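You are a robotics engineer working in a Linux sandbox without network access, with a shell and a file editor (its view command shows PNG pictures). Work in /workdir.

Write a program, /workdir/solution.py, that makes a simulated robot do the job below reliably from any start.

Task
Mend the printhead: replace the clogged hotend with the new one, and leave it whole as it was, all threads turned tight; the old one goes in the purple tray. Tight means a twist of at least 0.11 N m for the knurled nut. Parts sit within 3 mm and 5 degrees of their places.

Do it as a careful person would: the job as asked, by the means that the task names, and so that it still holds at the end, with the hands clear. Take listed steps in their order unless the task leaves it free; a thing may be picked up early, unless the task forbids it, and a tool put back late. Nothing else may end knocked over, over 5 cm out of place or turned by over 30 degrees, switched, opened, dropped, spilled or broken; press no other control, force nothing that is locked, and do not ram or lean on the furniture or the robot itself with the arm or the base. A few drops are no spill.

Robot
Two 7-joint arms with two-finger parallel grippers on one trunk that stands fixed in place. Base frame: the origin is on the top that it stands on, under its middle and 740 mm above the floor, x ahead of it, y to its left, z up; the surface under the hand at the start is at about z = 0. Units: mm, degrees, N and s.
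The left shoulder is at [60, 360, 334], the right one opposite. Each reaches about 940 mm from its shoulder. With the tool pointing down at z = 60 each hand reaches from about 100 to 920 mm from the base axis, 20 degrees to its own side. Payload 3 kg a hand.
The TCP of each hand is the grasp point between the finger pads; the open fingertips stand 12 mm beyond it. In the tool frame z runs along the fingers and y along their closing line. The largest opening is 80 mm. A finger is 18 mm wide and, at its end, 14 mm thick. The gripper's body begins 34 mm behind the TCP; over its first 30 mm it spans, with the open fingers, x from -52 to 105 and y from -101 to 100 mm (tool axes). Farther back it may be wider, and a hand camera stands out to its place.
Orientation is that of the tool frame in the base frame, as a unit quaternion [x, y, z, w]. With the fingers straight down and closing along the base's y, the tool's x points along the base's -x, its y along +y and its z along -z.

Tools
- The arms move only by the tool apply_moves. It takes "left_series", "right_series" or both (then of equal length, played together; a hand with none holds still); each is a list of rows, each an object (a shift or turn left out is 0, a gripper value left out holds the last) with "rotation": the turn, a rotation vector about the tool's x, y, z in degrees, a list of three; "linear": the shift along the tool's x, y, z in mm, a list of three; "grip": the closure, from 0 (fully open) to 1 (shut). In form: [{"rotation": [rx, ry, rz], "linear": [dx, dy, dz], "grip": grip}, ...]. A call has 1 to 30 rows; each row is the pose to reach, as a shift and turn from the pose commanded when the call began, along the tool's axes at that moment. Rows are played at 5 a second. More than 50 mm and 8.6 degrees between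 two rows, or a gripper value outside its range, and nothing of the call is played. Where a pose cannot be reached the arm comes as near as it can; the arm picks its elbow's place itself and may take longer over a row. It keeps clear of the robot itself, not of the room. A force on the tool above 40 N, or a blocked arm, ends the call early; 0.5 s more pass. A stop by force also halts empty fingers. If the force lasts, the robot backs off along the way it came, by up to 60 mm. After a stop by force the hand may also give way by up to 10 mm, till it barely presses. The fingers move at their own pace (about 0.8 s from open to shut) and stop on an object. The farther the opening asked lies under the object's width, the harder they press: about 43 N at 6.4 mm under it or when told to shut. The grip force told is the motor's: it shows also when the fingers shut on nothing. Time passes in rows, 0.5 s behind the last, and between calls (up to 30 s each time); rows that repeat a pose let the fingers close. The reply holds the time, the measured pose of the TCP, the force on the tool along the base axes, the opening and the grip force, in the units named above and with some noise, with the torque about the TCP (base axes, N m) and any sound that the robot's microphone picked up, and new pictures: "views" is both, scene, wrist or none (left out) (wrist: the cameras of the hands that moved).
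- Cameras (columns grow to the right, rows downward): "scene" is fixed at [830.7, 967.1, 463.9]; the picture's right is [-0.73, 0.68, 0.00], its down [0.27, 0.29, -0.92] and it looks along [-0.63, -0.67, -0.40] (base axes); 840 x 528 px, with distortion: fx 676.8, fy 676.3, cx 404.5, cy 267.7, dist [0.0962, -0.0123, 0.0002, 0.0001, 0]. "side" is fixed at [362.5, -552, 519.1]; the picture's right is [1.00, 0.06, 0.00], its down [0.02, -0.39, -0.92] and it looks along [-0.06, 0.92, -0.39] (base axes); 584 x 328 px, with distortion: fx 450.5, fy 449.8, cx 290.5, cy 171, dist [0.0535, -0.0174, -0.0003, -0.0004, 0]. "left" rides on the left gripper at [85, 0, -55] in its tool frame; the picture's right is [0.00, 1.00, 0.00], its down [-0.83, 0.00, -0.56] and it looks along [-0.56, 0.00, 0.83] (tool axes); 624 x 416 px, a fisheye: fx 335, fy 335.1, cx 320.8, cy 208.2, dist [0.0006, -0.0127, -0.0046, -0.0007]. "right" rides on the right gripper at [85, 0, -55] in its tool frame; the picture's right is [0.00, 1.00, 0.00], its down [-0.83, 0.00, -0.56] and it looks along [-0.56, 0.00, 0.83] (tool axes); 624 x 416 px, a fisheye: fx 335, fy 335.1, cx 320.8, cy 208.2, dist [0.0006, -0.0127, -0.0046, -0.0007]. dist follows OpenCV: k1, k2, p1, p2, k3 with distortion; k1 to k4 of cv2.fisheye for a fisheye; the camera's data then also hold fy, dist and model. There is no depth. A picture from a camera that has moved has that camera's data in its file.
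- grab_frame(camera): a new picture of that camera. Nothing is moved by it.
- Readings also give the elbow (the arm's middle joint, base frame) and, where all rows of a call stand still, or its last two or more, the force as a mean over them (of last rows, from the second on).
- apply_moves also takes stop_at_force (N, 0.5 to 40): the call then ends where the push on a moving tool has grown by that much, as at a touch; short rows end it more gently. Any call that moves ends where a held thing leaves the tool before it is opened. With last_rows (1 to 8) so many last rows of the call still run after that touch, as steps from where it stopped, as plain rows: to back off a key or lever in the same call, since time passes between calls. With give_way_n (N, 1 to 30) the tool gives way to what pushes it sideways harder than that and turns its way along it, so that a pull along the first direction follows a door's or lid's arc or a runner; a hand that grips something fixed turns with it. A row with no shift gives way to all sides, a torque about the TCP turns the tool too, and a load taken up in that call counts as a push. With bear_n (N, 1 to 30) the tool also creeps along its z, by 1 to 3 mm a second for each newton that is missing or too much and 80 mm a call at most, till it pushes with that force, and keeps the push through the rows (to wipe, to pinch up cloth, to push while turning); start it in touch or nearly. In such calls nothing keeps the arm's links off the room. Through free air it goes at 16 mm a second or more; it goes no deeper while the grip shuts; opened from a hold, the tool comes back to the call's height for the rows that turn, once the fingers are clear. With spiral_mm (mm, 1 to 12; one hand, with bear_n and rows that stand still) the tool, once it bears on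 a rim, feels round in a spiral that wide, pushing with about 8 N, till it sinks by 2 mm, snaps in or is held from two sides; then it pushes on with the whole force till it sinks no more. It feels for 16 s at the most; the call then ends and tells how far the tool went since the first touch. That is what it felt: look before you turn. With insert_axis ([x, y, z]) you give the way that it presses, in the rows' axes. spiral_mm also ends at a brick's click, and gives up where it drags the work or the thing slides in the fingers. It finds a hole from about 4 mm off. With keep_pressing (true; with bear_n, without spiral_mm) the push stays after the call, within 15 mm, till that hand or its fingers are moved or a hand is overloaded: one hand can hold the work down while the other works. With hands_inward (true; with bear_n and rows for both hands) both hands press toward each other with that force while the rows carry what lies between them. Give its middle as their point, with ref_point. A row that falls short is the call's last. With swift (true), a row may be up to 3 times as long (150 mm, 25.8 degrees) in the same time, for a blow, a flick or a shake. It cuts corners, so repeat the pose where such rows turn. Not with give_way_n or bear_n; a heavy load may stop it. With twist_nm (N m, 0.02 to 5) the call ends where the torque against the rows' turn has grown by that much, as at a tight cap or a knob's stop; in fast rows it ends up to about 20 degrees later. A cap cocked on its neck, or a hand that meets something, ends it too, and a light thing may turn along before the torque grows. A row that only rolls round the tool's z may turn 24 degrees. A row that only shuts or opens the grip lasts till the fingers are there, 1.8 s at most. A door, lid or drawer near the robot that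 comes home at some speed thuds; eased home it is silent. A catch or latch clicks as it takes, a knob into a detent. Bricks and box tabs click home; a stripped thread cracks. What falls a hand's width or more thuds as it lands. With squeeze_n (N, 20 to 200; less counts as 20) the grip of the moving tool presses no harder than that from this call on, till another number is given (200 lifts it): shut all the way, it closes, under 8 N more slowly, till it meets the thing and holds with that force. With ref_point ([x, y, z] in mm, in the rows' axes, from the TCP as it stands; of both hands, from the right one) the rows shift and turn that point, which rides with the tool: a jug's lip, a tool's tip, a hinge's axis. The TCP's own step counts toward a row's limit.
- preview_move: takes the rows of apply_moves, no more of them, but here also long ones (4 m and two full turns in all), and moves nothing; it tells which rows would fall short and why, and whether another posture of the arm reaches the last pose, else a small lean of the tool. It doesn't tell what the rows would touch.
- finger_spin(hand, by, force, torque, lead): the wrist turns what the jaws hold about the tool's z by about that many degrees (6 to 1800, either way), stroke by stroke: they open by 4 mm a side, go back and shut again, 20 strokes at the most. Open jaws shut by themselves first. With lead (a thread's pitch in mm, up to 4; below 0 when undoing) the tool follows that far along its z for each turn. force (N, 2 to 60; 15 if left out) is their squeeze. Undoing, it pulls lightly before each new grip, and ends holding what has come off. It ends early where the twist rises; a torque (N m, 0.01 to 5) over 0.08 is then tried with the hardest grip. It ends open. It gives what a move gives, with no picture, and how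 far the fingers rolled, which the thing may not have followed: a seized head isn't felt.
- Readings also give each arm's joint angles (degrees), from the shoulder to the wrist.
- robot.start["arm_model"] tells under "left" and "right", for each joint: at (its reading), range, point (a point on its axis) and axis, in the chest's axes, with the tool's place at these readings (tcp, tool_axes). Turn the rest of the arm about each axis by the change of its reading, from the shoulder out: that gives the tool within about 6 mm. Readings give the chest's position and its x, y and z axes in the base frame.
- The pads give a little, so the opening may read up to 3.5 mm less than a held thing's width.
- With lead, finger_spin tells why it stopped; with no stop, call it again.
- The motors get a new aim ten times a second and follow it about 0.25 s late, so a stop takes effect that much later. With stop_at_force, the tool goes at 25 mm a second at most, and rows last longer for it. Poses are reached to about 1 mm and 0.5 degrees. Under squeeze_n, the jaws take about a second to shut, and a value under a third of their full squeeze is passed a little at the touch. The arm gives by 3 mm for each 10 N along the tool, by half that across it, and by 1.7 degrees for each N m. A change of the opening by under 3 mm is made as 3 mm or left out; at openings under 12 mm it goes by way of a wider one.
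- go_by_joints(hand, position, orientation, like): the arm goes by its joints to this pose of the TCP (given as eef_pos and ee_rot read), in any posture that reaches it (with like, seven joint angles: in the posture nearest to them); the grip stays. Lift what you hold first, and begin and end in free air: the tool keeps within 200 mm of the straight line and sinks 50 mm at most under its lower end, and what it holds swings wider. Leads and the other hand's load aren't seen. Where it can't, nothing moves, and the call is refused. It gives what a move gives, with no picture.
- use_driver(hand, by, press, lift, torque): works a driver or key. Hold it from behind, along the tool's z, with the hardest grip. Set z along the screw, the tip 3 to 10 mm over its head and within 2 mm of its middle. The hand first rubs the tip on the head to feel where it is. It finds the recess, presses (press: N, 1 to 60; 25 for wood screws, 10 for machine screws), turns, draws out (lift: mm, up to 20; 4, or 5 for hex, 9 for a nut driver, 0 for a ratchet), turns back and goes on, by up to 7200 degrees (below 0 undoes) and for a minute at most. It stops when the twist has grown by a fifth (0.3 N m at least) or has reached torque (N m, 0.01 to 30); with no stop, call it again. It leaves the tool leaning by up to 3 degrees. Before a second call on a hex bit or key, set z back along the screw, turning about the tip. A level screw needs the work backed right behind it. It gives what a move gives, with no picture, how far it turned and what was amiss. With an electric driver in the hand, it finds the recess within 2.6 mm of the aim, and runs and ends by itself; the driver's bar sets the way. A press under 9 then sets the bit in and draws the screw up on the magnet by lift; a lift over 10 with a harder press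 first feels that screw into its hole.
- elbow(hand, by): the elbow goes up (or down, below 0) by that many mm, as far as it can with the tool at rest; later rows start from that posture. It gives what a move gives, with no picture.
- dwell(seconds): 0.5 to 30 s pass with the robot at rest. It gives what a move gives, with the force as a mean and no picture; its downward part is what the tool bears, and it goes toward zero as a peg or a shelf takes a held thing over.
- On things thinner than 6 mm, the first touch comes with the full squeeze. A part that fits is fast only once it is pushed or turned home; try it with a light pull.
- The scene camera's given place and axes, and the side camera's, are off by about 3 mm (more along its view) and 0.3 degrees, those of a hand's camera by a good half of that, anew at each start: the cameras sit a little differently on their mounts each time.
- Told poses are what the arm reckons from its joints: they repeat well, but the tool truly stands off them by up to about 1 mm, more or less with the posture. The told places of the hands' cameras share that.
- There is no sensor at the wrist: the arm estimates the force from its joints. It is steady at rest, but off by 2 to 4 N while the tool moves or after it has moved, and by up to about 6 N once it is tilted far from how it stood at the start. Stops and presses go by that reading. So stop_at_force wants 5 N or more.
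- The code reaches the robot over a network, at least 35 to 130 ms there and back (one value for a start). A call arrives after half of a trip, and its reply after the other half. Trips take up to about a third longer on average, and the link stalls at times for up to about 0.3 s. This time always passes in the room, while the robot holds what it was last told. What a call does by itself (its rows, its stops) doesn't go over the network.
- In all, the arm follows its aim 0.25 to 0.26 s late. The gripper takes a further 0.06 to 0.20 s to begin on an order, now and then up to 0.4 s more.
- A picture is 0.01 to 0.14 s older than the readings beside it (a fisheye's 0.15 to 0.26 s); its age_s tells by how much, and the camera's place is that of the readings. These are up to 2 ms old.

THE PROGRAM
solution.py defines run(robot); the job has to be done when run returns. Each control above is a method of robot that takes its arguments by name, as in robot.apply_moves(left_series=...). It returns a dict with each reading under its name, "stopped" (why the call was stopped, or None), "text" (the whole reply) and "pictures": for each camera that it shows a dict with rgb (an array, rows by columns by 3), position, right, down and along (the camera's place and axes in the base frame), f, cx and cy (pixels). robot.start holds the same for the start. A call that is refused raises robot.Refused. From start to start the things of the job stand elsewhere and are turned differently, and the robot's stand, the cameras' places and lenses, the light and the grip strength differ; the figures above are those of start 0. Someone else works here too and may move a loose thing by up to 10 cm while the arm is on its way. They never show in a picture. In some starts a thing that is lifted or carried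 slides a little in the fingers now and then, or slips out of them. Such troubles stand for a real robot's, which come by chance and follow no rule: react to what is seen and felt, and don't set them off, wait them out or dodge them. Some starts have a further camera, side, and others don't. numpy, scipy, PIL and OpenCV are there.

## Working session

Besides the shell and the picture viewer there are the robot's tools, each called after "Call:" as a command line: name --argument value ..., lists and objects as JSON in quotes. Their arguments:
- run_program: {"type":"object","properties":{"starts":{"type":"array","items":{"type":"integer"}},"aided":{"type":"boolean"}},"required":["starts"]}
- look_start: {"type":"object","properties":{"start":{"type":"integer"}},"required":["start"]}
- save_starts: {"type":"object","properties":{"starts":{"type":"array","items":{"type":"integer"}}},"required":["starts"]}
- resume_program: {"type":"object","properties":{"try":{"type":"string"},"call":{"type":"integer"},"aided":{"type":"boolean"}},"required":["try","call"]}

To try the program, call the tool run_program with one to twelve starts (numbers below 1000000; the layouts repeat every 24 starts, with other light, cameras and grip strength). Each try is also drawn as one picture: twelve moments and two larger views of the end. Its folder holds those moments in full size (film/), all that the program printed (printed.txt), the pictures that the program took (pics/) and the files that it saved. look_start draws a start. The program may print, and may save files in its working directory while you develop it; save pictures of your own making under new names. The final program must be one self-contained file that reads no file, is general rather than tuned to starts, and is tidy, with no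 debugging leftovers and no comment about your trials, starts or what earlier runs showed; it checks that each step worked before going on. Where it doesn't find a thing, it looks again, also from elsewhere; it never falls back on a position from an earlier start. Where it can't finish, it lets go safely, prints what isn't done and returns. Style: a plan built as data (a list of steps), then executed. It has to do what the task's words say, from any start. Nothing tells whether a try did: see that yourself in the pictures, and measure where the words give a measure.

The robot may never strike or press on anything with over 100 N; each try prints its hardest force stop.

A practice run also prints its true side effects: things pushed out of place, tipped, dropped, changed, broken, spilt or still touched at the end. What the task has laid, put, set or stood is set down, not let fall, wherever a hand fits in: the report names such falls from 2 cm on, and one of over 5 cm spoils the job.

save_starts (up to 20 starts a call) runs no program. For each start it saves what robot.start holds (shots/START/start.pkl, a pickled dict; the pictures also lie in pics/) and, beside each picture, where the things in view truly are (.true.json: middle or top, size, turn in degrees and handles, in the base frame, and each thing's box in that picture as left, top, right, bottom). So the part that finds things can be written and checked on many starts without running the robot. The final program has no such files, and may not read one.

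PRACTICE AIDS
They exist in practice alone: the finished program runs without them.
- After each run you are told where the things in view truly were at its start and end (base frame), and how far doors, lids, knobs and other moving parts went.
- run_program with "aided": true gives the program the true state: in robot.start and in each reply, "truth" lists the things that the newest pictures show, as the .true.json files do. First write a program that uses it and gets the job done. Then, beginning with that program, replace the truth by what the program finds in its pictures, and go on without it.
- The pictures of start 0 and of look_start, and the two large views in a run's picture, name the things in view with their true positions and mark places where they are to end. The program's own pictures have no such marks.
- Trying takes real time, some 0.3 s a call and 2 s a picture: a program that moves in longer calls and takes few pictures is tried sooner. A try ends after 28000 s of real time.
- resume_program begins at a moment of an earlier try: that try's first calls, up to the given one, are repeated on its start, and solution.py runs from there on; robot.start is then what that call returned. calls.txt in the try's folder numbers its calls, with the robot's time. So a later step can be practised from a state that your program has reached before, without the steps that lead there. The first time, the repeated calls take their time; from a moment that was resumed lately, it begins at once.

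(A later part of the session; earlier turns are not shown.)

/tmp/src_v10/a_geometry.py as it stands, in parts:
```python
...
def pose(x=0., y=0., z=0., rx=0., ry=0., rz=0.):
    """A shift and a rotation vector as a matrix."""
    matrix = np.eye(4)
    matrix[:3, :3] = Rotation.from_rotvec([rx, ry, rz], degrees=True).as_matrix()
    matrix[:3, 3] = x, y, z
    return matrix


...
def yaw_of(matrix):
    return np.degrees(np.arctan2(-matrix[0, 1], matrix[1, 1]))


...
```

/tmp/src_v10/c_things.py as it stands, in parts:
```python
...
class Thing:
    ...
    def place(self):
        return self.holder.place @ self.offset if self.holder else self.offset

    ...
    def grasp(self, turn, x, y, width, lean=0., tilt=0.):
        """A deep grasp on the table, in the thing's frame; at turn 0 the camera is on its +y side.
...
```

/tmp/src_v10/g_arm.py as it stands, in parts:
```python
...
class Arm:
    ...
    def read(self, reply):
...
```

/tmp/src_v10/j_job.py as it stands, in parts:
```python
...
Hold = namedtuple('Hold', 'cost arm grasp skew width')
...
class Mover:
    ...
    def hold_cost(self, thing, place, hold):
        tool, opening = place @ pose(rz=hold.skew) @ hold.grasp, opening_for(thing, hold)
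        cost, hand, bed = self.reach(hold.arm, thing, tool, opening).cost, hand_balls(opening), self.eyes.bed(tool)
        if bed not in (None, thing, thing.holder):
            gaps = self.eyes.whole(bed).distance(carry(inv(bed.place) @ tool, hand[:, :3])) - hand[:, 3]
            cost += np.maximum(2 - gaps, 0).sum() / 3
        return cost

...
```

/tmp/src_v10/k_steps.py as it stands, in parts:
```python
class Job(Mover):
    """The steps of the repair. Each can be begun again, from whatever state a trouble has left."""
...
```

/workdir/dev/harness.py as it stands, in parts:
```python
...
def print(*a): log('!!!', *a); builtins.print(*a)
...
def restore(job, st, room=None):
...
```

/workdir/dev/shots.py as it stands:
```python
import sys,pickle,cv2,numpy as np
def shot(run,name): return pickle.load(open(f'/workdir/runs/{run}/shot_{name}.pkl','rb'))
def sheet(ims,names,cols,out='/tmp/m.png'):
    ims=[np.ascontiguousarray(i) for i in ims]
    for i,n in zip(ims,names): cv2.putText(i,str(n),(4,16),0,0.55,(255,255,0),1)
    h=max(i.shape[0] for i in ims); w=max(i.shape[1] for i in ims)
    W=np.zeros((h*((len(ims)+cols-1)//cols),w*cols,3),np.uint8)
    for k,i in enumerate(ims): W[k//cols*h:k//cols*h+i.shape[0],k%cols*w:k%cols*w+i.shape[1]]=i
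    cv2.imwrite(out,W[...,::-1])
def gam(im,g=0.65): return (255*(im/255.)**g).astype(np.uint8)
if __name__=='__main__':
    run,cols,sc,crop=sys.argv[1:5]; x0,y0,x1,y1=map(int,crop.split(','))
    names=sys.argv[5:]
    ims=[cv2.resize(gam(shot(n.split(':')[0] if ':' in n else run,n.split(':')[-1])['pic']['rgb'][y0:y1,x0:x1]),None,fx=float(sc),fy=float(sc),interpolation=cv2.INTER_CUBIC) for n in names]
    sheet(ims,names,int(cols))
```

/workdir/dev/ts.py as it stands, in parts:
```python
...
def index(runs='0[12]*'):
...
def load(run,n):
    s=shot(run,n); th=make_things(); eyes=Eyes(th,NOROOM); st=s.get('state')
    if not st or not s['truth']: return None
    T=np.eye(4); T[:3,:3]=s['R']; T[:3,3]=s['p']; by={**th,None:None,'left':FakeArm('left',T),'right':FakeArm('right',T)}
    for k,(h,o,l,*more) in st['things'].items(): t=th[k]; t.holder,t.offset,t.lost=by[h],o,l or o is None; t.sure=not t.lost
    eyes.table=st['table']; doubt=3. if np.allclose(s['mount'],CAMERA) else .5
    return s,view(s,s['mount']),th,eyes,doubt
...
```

```bash
cd /workdir/runs; f(){ awk -v a="$2" -v n="$3" '$0~"pic "a" "{p=1} p&&c++<n' 028_start$1/log.txt | grep -v "match leaning\|match trial" | sed -E 's/ +[0-9]+\+ *[0-9]+s//; s/\.0\b//g; s/  +/ /g' | cut -c1-175; }; echo "## 349"; f 349 91 62 | grep -v "go<swing\|rise<"; echo "## 342 duct"; f 342 183 30 | grep -v "go<swing\|rise<"
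```

```text
## 349
 pic 91 look<hover<inspect
 identified True new hotend side [0] yaw -126 true d[-0.3 -0.1] dz 0.9 dyaw 180 tilt 97
745 1288.4 r move<hover<visit [344.9 65.5 54.1] n3 e[ 0.1 0.1 -0.2] F [1 0 0] w 32.6 0.2 [ 56 24 0 134 0 22 93]
746 1289.2 r grip<look<hover [344.8 65.2 54.3] n1 e[-0. -0.2 -0.4] F [1 0 0] w 32.6 0.1 [ 56 24 0 134 0 22 93]
 pic 92 look<hover<visit
 match best new hotend q 0.51 [-0.19 0.53 -0.01 0. 0. -0.04] true d[ 0.2 -0.2] dz 0.8 dyaw 179.9 tilt 97
 sightings new hotend [([363, 55, -0], -120)]
 match best new hotend q 0.48 [ 2.24 2.16 -0.05 0. 0. -6.2 ] true d[ 0.2 -0.2] dz 0.8 dyaw 179.8 tilt 97
 match best new hotend q 0.45 [-0.06 -1.28 0.11 0. 0. -0.23] true d[-0.8 0.6] dz 1 dyaw 179.7 tilt 97
748 1290.4 r move<straddle<pick [345.8 65.2 54.3] n1 e[-0.3 0.2 -0.4] F [ 0 -1 0] w 32.6 0 [ 56 24 0 134 0 22 93]
749 1294 r feel<descend<straddle [345.5 65.8 16.1] n15 e[ 0.3 0.5 -0.2] F [0 0 0] w 32.6 0 [ 56 30 0 132 0 18 93]
750 1295.7 r grip<close_on<pick [345.5 65.8 16.1] n1 e[ 0.3 0.5 -0.2] F [0 0 1] w 21.3 42.3 [ 56 30 0 132 0 18 93]
751 1296.7 r grip<let_go<feel_block [345.5 65.8 16.1] n1 e[ 0.3 0.5 -0.2] F [0 0 0] w 31.4 0.1 [ 56 30 0 132 0 18 93]
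756 1301.1 r move<hover<visit [364.3 51.9 53.9] n3 e[-0.1 0.3 -0. ] F [ 0 -1 0] w 36.3 0 [ 54 24 0 134 0 21 89]
757 1302 r grip<look<hover [364. 51.7 54.1] n1 e[ 0. -0. -0.2] F [0 0 0] w 36.3 0 [ 54 24 0 134 0 21 89]
 pic 93 look<hover<visit
 match best new hotend q 0.61 [-2.29 0.45 0.06 0. 0. 0.29] true d[-0.1 0.3] dz 0.9 dyaw 0.2 tilt 81
 sightings new hotend [([370, 52, -0], -130)]
 match best new hotend q 0.55 [ 1.34 -4.36 0.05 0. 0. 4.2 ] true d[-0.1 0.3] dz 0.9 dyaw 0.2 tilt 81
 match best new hotend q 0.61 [ 0. 0.02 0.04 0. 0. -0.01] true d[-0.1 0.3] dz 0.9 dyaw 0.2 tilt 81
759 1303.1 r move<straddle<pick [366. 53.5 53.8] n1 e[-0. 0.3 0.1] F [ 0 -1 0] w 36.3 0 [ 54 25 0 134 0 22 89]
760 1306.8 r feel<descend<straddle [365.9 53.4 16.2] n15 e[-0. 0.2 -0.3] F [0 0 0] w 36.3 0 [ 54 30 0 132 0 17 89]
761 1307.8 r grip<close_on<pick [365.9 53.4 16.1] n1 e[-0. 0.2 -0.2] F [0 0 0] w 21 20.1 [ 54 30 0 132 0 17 89]
766 1324.6 r move<lower<set_down [402.7 73.4 154.6] n1 e[-0.1 -0.6 0.4] F [ 0 0 -1] w 21 20.4 [ 37 16 14 126 -6 38 2]
767 1325.8 r move<lower<set_down [402.5 73.9 47.4] n3 e[-0.3 -0.1 0.7] F [ 0 -1 0] w 21 20.6 [ 40 30 11 125 -12 26 6]
768 1329.2 r feel<descend<lower [402.6 73.7 16.3] n14 e[-0.2 -0.3 -0.7] F [ 1 -1 0] w 21 20 [ 41 35 10 124 -14 23 7]
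769 1330.3 r grip<let_go<set_down [402.6 73.7 16.3] n1 e[-0.2 -0.3 -0.7] F [ 1 -1 0] w 30.9 0.1 [ 41 35 10 124 -14 23 7]
770 1331.1 r move<set_down<take [401.9 73.5 53.2] n1 e[0.3 0.1 0.4] F [0 1 0] w 30.9 0 [ 39 29 11 126 -12 26 6]
771 1331.9 r grip<look<set_down [402.2 73.5 53.6] n1 e[ 0.2 -0.1 -0. ] F [ 0 1 -1] w 30.9 0 [ 39 29 11 125 -12 26 6]
 pic 94 look<set_down<take
 match best new hotend q 0.52 [-0.37 -0.14 -0.03 0. 0. 0.43] true d[-0.7 -0.2] dz 0.8 dyaw 0.8 tilt 82
 sightings new hotend [([406, 76, -0], -40)]
 match best new hotend q 0.48 [-0.95 -3.88 0.02 0. 0. 4.36] true d[-0.7 0.2] dz 0.9 dyaw 0.4 tilt 82
 match best new hotend q 0.53 [ 0. -0.03 0.02 0. 0. -0.01] true d[-0.7 -0.2] dz 0.9 dyaw 0.8 tilt 82
782 1353.6 l move<hover<visit [402.1 69.6 54.2] n3 e[-0. -0.1 -0.2] F [ 1 -2 0] w 77.1 0 [ 52 26 -12 128 9 52 -182]
783 1354.5 l grip<look<hover [402.2 69.7 54.1] n1 e[ 0. -0.2 -0.1] F [ 1 -2 0] w 77.1 0 [ 52 26 -12 128 9 52 -182]
 pic 95 look<hover<visit
 match best new hotend q 0.31 [ 1.49 1.17 -0.77 0. 0. -1.54] true d[ 1.1 -0.1] dz 0.1 dyaw -0.7 tilt 82
 match best new hotend q 0.42 [1.55 1.04 0.86 0. 0. 1.09] true d[ 1.2 -0.3] dz -1.3 dyaw 1.9 tilt 82
 match best new hotend q 0.24 [0.26 0.17 1.13 0. 0. 6.69] true d[-0.1 -0.4] dz 5 dyaw 7.5 tilt 82
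 match best new hotend q 0.30 [-4.08 2.61 1.13 0. 0. -3.88] true d[-2.7 4.4] dz -4 dyaw -3.1 tilt 82
 match best new hotend q 0.23 [0.4 0.89 0.51 0. 0. 0.43] true d[0.1 0.3] dz 7.4 dyaw 1.2 tilt 82
 sightings new hotend [([399, 77, -0], -40)]
 match best new hotend q 0.25 [4.43 0.42 0.57 0. 0. 8.98] true d[-0.1 -0. ] dz 1.4 dyaw 5 tilt 82
 match best new hotend q 0.42 [5.62 1.04 0.76 0. 0. 5.66] true d[ 1. -0.2] dz -1.4 dyaw 1.7 tilt 82
 match best new hotend q 0.15 [ 6.46 4.06 1.95 0. 0. -4.6 ] true d[3.1 2. ] dz 5.8 dyaw -8.6 tilt 82
 match best new hotend q 0.35 [-0.14 3.02 -0.44 0. 0. -4.35] true d[-2.6 5.4] dz -5.6 dyaw -8.4 tilt 82
 match best new hotend q 0.17 [-1.43 2.01 -0.23 0. 0. -4.72] true d[-4.2 5.5] dz 6.6 dyaw -8.7 tilt 82
 match best new hotend q 0.23 [-4.91 -3.32 0.67 0. 0. -3.61] true d[-3.1 -5.3] dz 1.5 dyaw 32.4 tilt 82
## 342 duct
 pic 183 look<hover<inspect
 identified True duct side [2] yaw -74 true d[-9.3 -2.3] dz 0.1 dyaw -179.8 tilt 180
1460 2438 r move<hover<visit [170.6 112.5 52.3] n3 e[-0. 0. -0.3] F [ 1 -1 0] w 43.8 0.1 [ 85 22 -7 139 8 19 -36]
1461 2438.8 r grip<look<hover [170.8 112.6 51.9] n1 e[-0.1 -0.2 0.1] F [ 1 -1 0] w 43.8 0.1 [ 85 22 -7 139 8 19 -36]
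 pic 184 look<hover<visit
 match best duct q 0.85 [ 0.41 0.34 -0.05 0. 0. -0.13] true d[-8.8 -2.6] dz 0.1 dyaw -179.9 tilt 180
1463 2439.7 r move<straddle<pick [170.8 112.6 52. ] n1 e[-0.5 0.2 -0. ] F [ 1 -1 0] w 43.8 0.1 [ 85 22 -7 139 8 19 -36]
1464 2442.1 r feel<descend<straddle [171.3 112.8 27.2] n15 e[ -0.5 -0.4 -13.6] F [1 0 0] w 43.8 0 [ 86 26 -7 138 11 16 -38] stopped in row 9 (right hand): the force on the too
1465 2443.8 r feel<descend<straddle [170.8 112.7 27.2] n10 e[ -0.6 0.1 -13.6] F [2 1 0] w 43.8 0 [ 86 26 -7 138 10 16 -37] stopped in row 5 (right hand): the force on the tool
1466 2445.5 r feel<descend<straddle [171.4 113. 27.1] n9 e[ -0.7 -0.5 -13.5] F [1 0 0] w 43.6 0.1 [ 86 26 -7 138 10 16 -37] stopped in row 6 (right hand): the force on the too
!!! Trying to put on the cooling duct: the fingers do not get round the duct
1470 2451.7 r move<hover<visit [171.6 111.2 53.4] n3 e[ 0.1 -0.2 -0.4] F [ 0 -2 0] w 43.8 0.1 [ 76 22 3 143 27 8 -54]
1471 2452.5 r grip<look<hover [171.4 111. 53.4] n1 e[ 0.3 0. -0.4] F [ 0 -2 0] w 43.8 0 [ 77 22 3 143 27 8 -54]
 pic 185 look<hover<visit
 match best duct q 0.80 [-0.13 -0.19 0.16 0. 0. -0.05] true d[-9. -2.6] dz 0.3 dyaw -180 tilt 180
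1473 2453.4 r move<straddle<pick [170.4 111.6 53.2] n1 e[-0.3 0.7 -0.1] F [ 0 -2 0] w 43.8 0.1 [ 77 22 3 143 27 8 -54]
1474 2455.8 r feel<descend<straddle [171.3 112.5 28.6] n15 e[ -3.2 -0.4 -13.2] F [ 1 -2 1] w 43.8 0.1 [ 74 26 5 142 28 4 -55] stopped in row 9 (right hand): the force on the t
1475 2457.5 r feel<descend<straddle [171.6 112.1 28.6] n10 e[ -2.7 -0.6 -13.3] F [ 2 -1 2] w 43.8 0.6 [ 74 26 6 142 28 4 -55] stopped in row 5 (right hand): the force on the t
1476 2459.4 r feel<descend<straddle [171.4 112.3 28.5] n9 e[ -3. -0.5 -13.2] F [ 1 -1 0] w 43.8 0 [ 74 26 6 142 28 3 -54] stopped in row 6 (right hand): the force on the tool 
!!! Trying to put on the cooling duct: the fingers do not get round the duct
1481 2470.1 r move<hover<visit [171.1 112.3 52. ] n3 e[-0.2 0.2 -0. ] F [ 2 -2 1] w 43.8 0 [ 33 30 38 136 -43 26 -179]
1482 2470.9 r grip<look<hover [171.2 112.1 52.1] n1 e[-0.4 0.2 -0.1] F [ 2 -2 0] w 43.8 0 [ 33 29 38 136 -43 26 -179]
 pic 186 look<hover<visit
 match best duct q 0.78 [ 0.77 0.29 -0.3 0. 0. 0.1 ] true d[-8.6 -3.1] dz -0.2 dyaw -179.9 tilt 180
1484 2471.8 r move<straddle<pick [171.2 112.1 52.1] n1 e[ 0.2 -0. -0.1] F [ 2 -2 0] w 43.8 0 [ 33 29 38 136 -43 26 -179]
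```

```bash
cd /workdir/runs; f(){ awk -v a="$2" -v n="$3" '$0~"pic "a" "{p=1} p&&c++<n' 028_start$1/log.txt | grep -v "match " | sed -E 's/ +[0-9]+\+ *[0-9]+s//; s/\.0\b//g; s/  +/ /g' | cut -c1-150; }; echo "## 342 hotend"; f 342 57 75 | grep -v "go<swing\|rise<\|grip<look"; echo "## 358 nut";  awk '/==== step 4/,/==== step 5/' 028_start358/log.txt | grep "descend<" | sed -E 's/ +[0-9]+\+ *[0-9]+s//; s/\.0\b//g; s/  +/ /g' | cut -c1-130 | awk 'NR%3==1' | head -8
```

```text
## 342 hotend
 pic 57 look<hover<inspect
 identified True old hotend side [0] yaw 87 true d[ 0.2 -0.3] dz 0.1 dyaw 179.8 tilt 180
413 714 r move<hover<visit [ 93.3 199. 64.5] n3 e[-0.4 0.2 0.1] F [1 0 0] w 46 0.1 [ 26 48 53 135 6 0 77]
 pic 58 look<hover<visit
 sightings old hotend [([54, 289, 0], -90), ([11, 289, 0], 130)]
416 715.9 r move<straddle<pick [ 92.9 198.9 64.6] n1 e[-0.1 -0.1 0.1] F [1 0 0] w 46 0 [ 26 47 53 135 6 0 77]
417 719.2 r feel<descend<straddle [ 93.6 199.4 34.2] n15 e[ 3.7 2.5 -6.1] F [ 0 -1 4] w 46 0.4 [ 28 52 50 133 5 -3 74] stopped in row 14 (right hand):
418 721 r feel<descend<straddle [ 93.6 199.9 33.7] n5 e[ 3.5 2.8 -5.5] F [1 0 4] w 46 1 [ 28 52 50 133 5 -4 74] stopped in row 5 (right hand): the for
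419 722.6 r feel<descend<straddle [ 93.9 200.3 31.6] n5 e[ 2.2 2.7 -3.8] F [ 0 -1 18] w 46.5 2.1 [ 29 52 49 133 5 -4 74]
420 724 r grip<close_on<pick [ 94.6 201.2 32.5] n1 e[ 2.3 4. -4.4] F [ 2 -1 20] w 19.8 17.9 [ 29 52 49 133 5 -4 74]
!!! Trying to put the clogged hotend in the purple tray: the right arm fell short
421 725.8 r grip<back_off<_run_code [ 94.3 201.1 34.6] n1 e[ 1.4 0.3 -1.6] F [1 0 1] w 28.9 0.1 [ 29 52 49 133 5 -4 74]
!!! Trying to put the clogged hotend in the purple tray: the right arm fell short
427 740.8 r move<hover<visit [ 93.3 199.5 65. ] n3 e[-0.1 0.7 -0.2] F [ 1 1 -1] w 45.9 0 [ 26 47 53 135 8 0 75]
 pic 59 look<hover<visit
 sightings old hotend [([54, 289, 0], -90), ([11, 289, 0], 130)]
430 743.8 r move<straddle<pick [ 94.5 206. 65.2] n2 e[ 0.2 0.6 -0.3] F [0 0 0] w 45.9 0.1 [ 30 46 52 136 13 -8 80]
431 746.9 r feel<descend<straddle [ 94.8 206.1 36.3] n15 e[ 5.1 3. -7.6] F [1 0 1] w 46 0.9 [ 32 51 49 134 12 -10 78] stopped in row 13 (right hand): 
## 358 nut
108 202.8 r feel<descend<straddle [ 723.4 -319.5 107.5] n13 e[ 0.3 -0. -0.3] F [ 0 0 -1] w 27.5 0 [ 8 37 -5 100 5 43 -114]
162 320.1 r feel<descend<straddle [ 738.7 -338.4 76.5] n18 e[ 42.3 -0.7 -28.6] F [ 0 -1 1] w 38.1 0 [-11 53 0 83 58 73 48] stopped
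192 356.1 r feel<descend<straddle [ 738.1 -337.9 80.1] n19 e[ 34.6 -1.4 -41.6] F [-2 -1 1] w 38.1 0.1 [-9 47 3 88 44 61 56] stoppe
222 393.3 r feel<descend<straddle [ 734.4 -336.9 78.4] n19 e[ 18.7 -5.1 -51.1] F [-2 1 3] w 38.8 1 [-17 46 18 91 8 51 82] stopped 
252 428.4 r feel<descend<straddle [ 737.8 -339. 78.5] n18 e[ 42.4 1.5 -29.5] F [-2 0 2] w 37.7 0.5 [-10 51 0 85 59 71 45] stopped 
282 464.1 r feel<descend<straddle [ 735.8 -339.5 80.1] n18 e[ 31.7 -0.8 -43.6] F [-1 0 0] w 37.7 0.3 [-7 46 2 90 42 59 57] stopped
312 499.9 r feel<descend<straddle [ 741.2 -337.8 77.1] n19 e[ 46.5 4.5 -30.5] F [ 1 -2 -1] w 38.1 0.1 [-13 52 3 85 59 70 42] stopp
342 536.6 r feel<descend<straddle [ 733.8 -339.6 77.8] n19 e[ 44.9 -4.6 -34.3] F [-2 -2 -1] w 38.4 0 [-16 52 8 83 48 70 54] stoppe
```

```bash
cd /workdir/dev; grep -n "pic 2[0-9] \|pic 5[0-9] \|pic 1[01][0-9] \|pic 22[3-9] " ../runs/028_start354/log.txt | grep inspect | awk '{printf "%s ",$3}'; A=028_start349; B=028_start342; C=028_start358; D=028_start354; python3 shots.py x 4 0.62 0,0,624,330 $A:94 $A:95 $B:184 $B:58 $C:21 $C:22 $C:66 $C:74 $C:102 $D:15 $D:16 $D:50 $D:106 $D:107 $D:226 $D:227 $B:106 $A:37 $A:46 $C:132
```

```text
20 21 22 23 24 25 26 27 28 50 51 52 56 57 58 59 100 108 109 110 111 112 113 114 115 116 117 118 119 225 226 227 229 
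```

View /tmp/m.png

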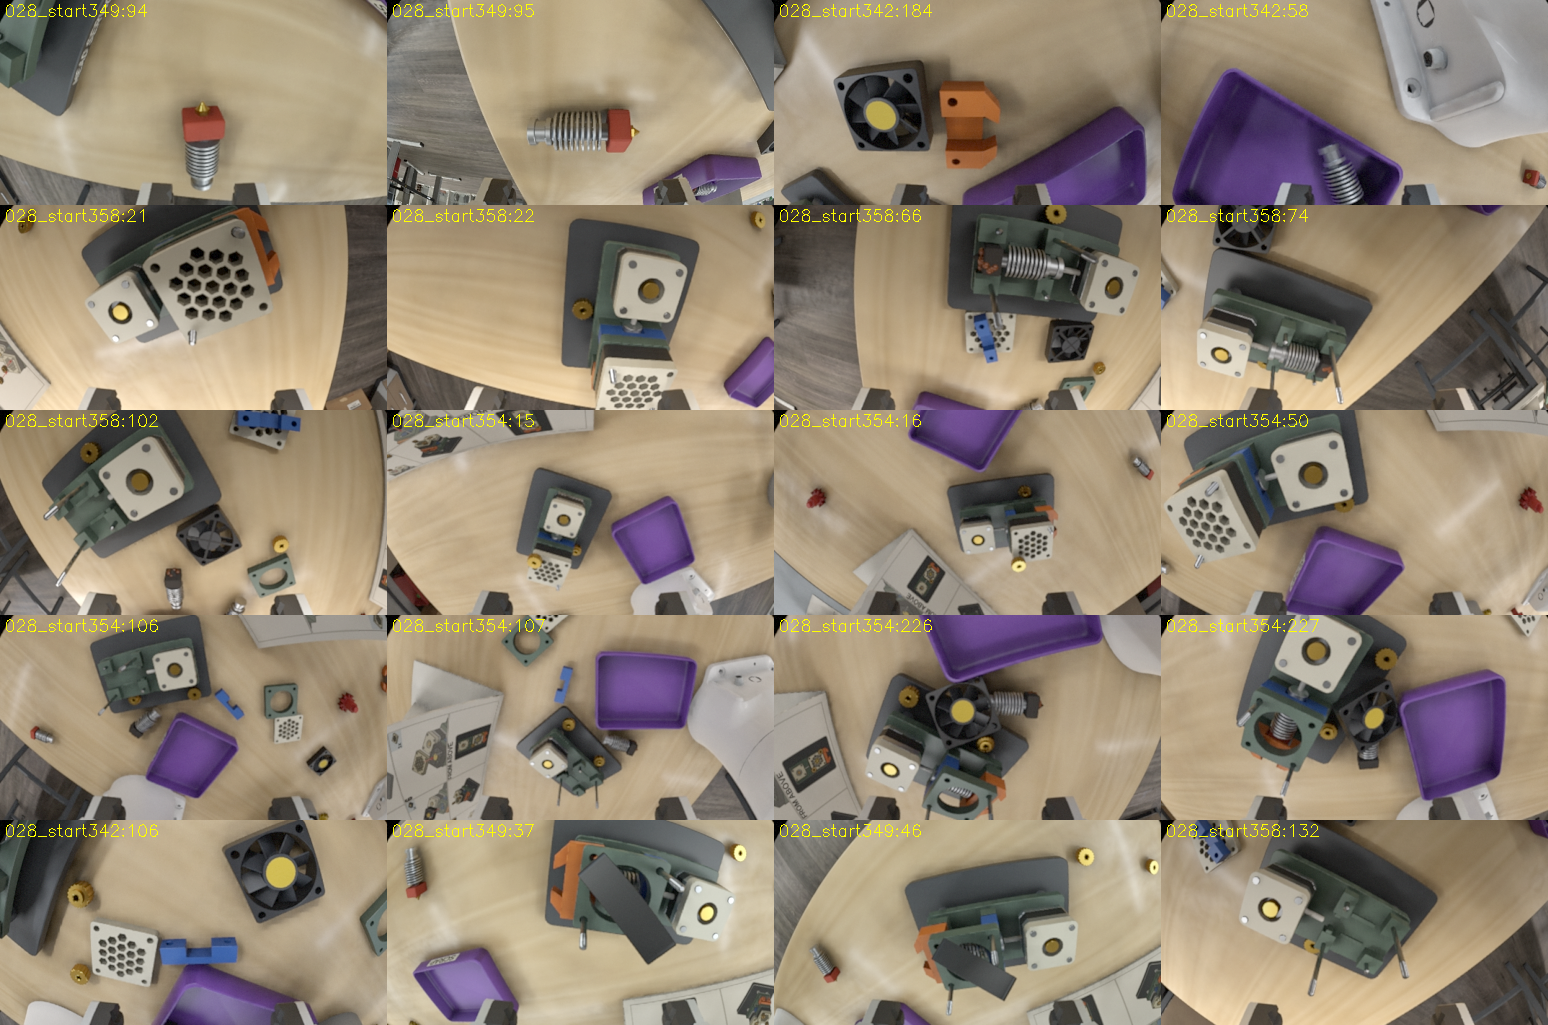

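```bash
cd /workdir/dev; cat > rs.py <<'EOF'
"""restore a job from a saved shot"""
from fs import *
exec(open('/workdir/dev/harness.py').read().split('def restore')[1].split('def vs_truth')[0].join(['def restore','']))
class R0:
    Refused=Exception
    def __init__(s): s.start=pickle.load(open('/workdir/shots/0/start.pkl','rb'))
def job_at(run,n):
    s=shot(run,n); job=Job(R0()); restore(job,s['state'],pickle.load(open(f'/workdir/runs/{run}/room.pkl','rb')))
    for a in job.arms:
        a.joints=a.rest
        if norm(a.aim[:3,3]-s['p'])<6: a.joints=s['q']
        a.place=a.aim
    return job,s
EOF
cat > ag1.py <<'EOF'
from rs import *
job,s=job_at('028_start349',95); t=job.things['new hotend']; print(t.place[:3,3],yaw_of(t.place),t.sides.index(t.side),t.fallen)
turn,x,y,w=t.grips[-1]
for lean,about in ((55,0),(-25,180)):
  for arm in job.arms:
    h=Hold(0,arm,t.grasp(turn+about,x,y,w,lean),0,w); print(lean,arm.hand,[round(job.hold_cost(t,pose(*d)@t.place,h),1) for d in ((0,0,0),(2,0,0),(-2,0,0),(0,2,0),(0,-2,0),(0,0,1),(0,0,-1))])
print([t.sides.index(x) for x in t.sides],[k for k,x in enumerate(t.sides) if x is t.side])
EOF
python3 ag1.py; cd ../runs; awk '/pic 95 /{p=1} p&&c++<90' 028_start349/log.txt | grep -v "match \|go<swing\|rise<\|grip<look" | sed -E 's/ +[0-9]+\+ *[0-9]+s//; s/\.0\b//g; s/  +/ /g' | cut -c1-125 | head -24; echo; awk '/==== step 10/,/==== step 11/' 028_start354/log.txt | grep "descend<\|sightings" | sed -E 's/ +[0-9]+\+ *[0-9]+s//; s/\.0\b//g; s/  +/ /g' | cut -c1-130 | awk 'NR<4||NR%3==1' | head -9;  awk '/==== step 10/,/==== step 11/' 028_start358/log.txt | grep -v "match \|go<swing\|rise<\|grip<look" | sed -E 's/ +[0-9]+\+ *[0-9]+s//; s/\.0\b//g; s/  +/ /g' | cut -c1-120 | tail -32
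```

```text
[402.3   73.65  -0.15] -35.187481664909384 1 False
55 left [inf, inf, inf, inf, inf, inf, inf]
55 right [inf, inf, inf, inf, inf, inf, inf]
-25 left [np.float64(4.5), np.float64(4.6), np.float64(4.3), np.float64(4.0), np.float64(4.9), np.float64(4.3), np.float64(4.7)]
-25 right [np.float64(5.2), np.float64(5.4), np.float64(5.1), np.float64(4.8), np.float64(5.7), np.float64(5.0), np.float64(5.4)]
[0, 1] [1]
 pic 95 look<hover<visit
 sightings new hotend [([399, 77, -0], -40)]

781 1297.3 r feel<descend<straddle [331.2 329.7 55.4] n23 e[-0.3 -0.2 0.1] F [ 1 2 -1] w 30.1 0.1 [ 67 55 2 75 -3 50 -33]
 sightings old hotend [([249, 322, 0], -140), ([249, 316, 0], -140), ([376, 242, 13], -70), ([284, 356, 13], 10)]
 sightings old hotend [([376, 242, 13], -70), ([284, 356, 13], 10), ([290, 297, 57], 50), ([293, 297, 68], 60)]
839 1397.5 l feel<descend<straddle [389.2 271.3 72.4] n30 e[ 0.4 -10.6 -43.5] F [1 0 0] w 42 0.1 [ -4 6 16 158 12 29 -68] stopped 
879 1465.5 l feel<descend<straddle [383.9 301.4 104.8] n30 e[ 12.9 -17.9 -74. ] F [ 0 -1 0] w 42 0.1 [ 19 -1 -7 158 -11 39 -69] st
919 1534 l feel<descend<straddle [376.9 335.2 62.7] n30 e[ 5.5 -8.7 -33.5] F [0 1 3] w 42 0 [ 9 6 -3 160 -17 30 -69] stopped in ro
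959 1604.8 l feel<descend<straddle [374.3 368.6 56.6] n30 e[ -9.4 0.4 -27.2] F [-1 0 0] w 42 0 [ -10 6 8 163 59 22 -150] stopped i
999 1674.3 l feel<descend<straddle [374. 371.3 51.6] n30 e[ 0.9 -5. -23.4] F [ 1 -1 1] w 42 0.2 [ -5 8 3 161 -2 25 -90] stopped in
1039 1740.9 l feel<descend<straddle [371.3 371. 56.4] n30 e[ -5.9 -0.6 -31.9] F [0 2 0] w 42 0.1 [ -46 8 45 168 33 8 -124] stopped
!!! Trying to put the clogged hotend in the purple tray: the old hotend slipped out of the fingers
 pic 114 look<views_of<find
 pic 115 look<views_of<find
 pic 116 look<views_of<find
 pic 117 look<survey<find
 pic 118 look<survey<find
 pic 119 look<survey<find
 pic 120 look<survey<find
 pic 121 look<survey<find
 pic 122 look<survey<find
 sightings old hotend [([624, -157, 0], 50), ([627, -157, 0], 50), ([680, -254, 13], 0), ([680, -257, 13], -10)]
848 1278.9 r move<hover<inspect [ 624.2 -156.4 73.9] n3 e[0.2 0.3 0.3] F [-1 -1 2] w 79.9 0.1 [ 23 32 -3 116 3 33 58]
 pic 123 look<hover<inspect
 identified False old hotend side [0] yaw 50 
855 1289.5 r move<hover<inspect [ 624.7 -156.2 74.2] n3 e[ 0. -0.8 0. ] F [-1 1 1] w 79.9 0.1 [ 37 33 -17 115 16 34 -131
 pic 124 look<hover<inspect
 identified True old hotend side [0] yaw 49 
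862 1306.1 r move<hover<visit [ 626. -158.7 53.6] n3 e[0.2 0.3 0.6] F [-1 0 0] w 36.4 0 [ 38 36 -18 114 20 32 47]
 pic 125 look<hover<visit
 sightings old hotend [([629, -162, 0], -130)]
865 1307.9 r move<straddle<pick [ 625.8 -159. 53.9] n1 e[-0.1 -0.1 0.3] F [-1 0 0] w 36.4 0 [ 38 36 -18 115 20 32 48]
866 1311.4 r feel<descend<straddle [ 626.1 -158.7 15.6] n15 e[-0.2 0.3 0.6] F [0 1 0] w 36.4 0.1 [ 37 41 -16 113 22 29 4
867 1312.6 r grip<close_on<pick [ 626.5 -158.5 16.8] n1 e[-0.3 0.7 -0.6] F [-1 0 3] w 21.1 20.6 [ 37 41 -16 113 22 29 47
 pic 126 look<discard<_run_code
 sightings tray [([548, -92, 0], 110), ([530, -56, 0], 40), ([566, -128, 0], 120)]
874 1318.2 r move<lower<discard [537.5 -88.2 154.6] n1 e[ 0. -0.1 0.4] F [-1 0 1] w 21.1 20.7 [ 30 15 -1 128 0 37 30]
875 1319.3 r move<lower<discard [538. -87.9 52.1] n3 e[-0.5 0.2 0.5] F [-1 -2 2] w 21.1 20.7 [ 30 29 0 126 0 25 30]
876 1322.7 r feel<descend<lower [537.7 -87.5 21.1] n14 e[-0.2 0.6 -1. ] F [ 0 -1 2] w 21.1 20.5 [ 30 33 0 125 0 22 30]
877 1323.7 r grip<let_go<discard [537.4 -87.8 19.8] n1 e[0.1 0.3 0.3] F [ 0 -1 0] w 30.9 0.1 [ 30 33 0 125 0 22 30]
878 1324.4 r move<discard<_run_code [537.3 -88.2 58.1] n1 e[ 0.2 -0.1 -0. ] F [-1 0 0] w 30.9 0.1 [ 30 28 0 127 0 25 30]
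 pic 127 look<discard<_run_code
==== step 11 put in the new hotend after call 880 clock 1325.2 real 5291
```

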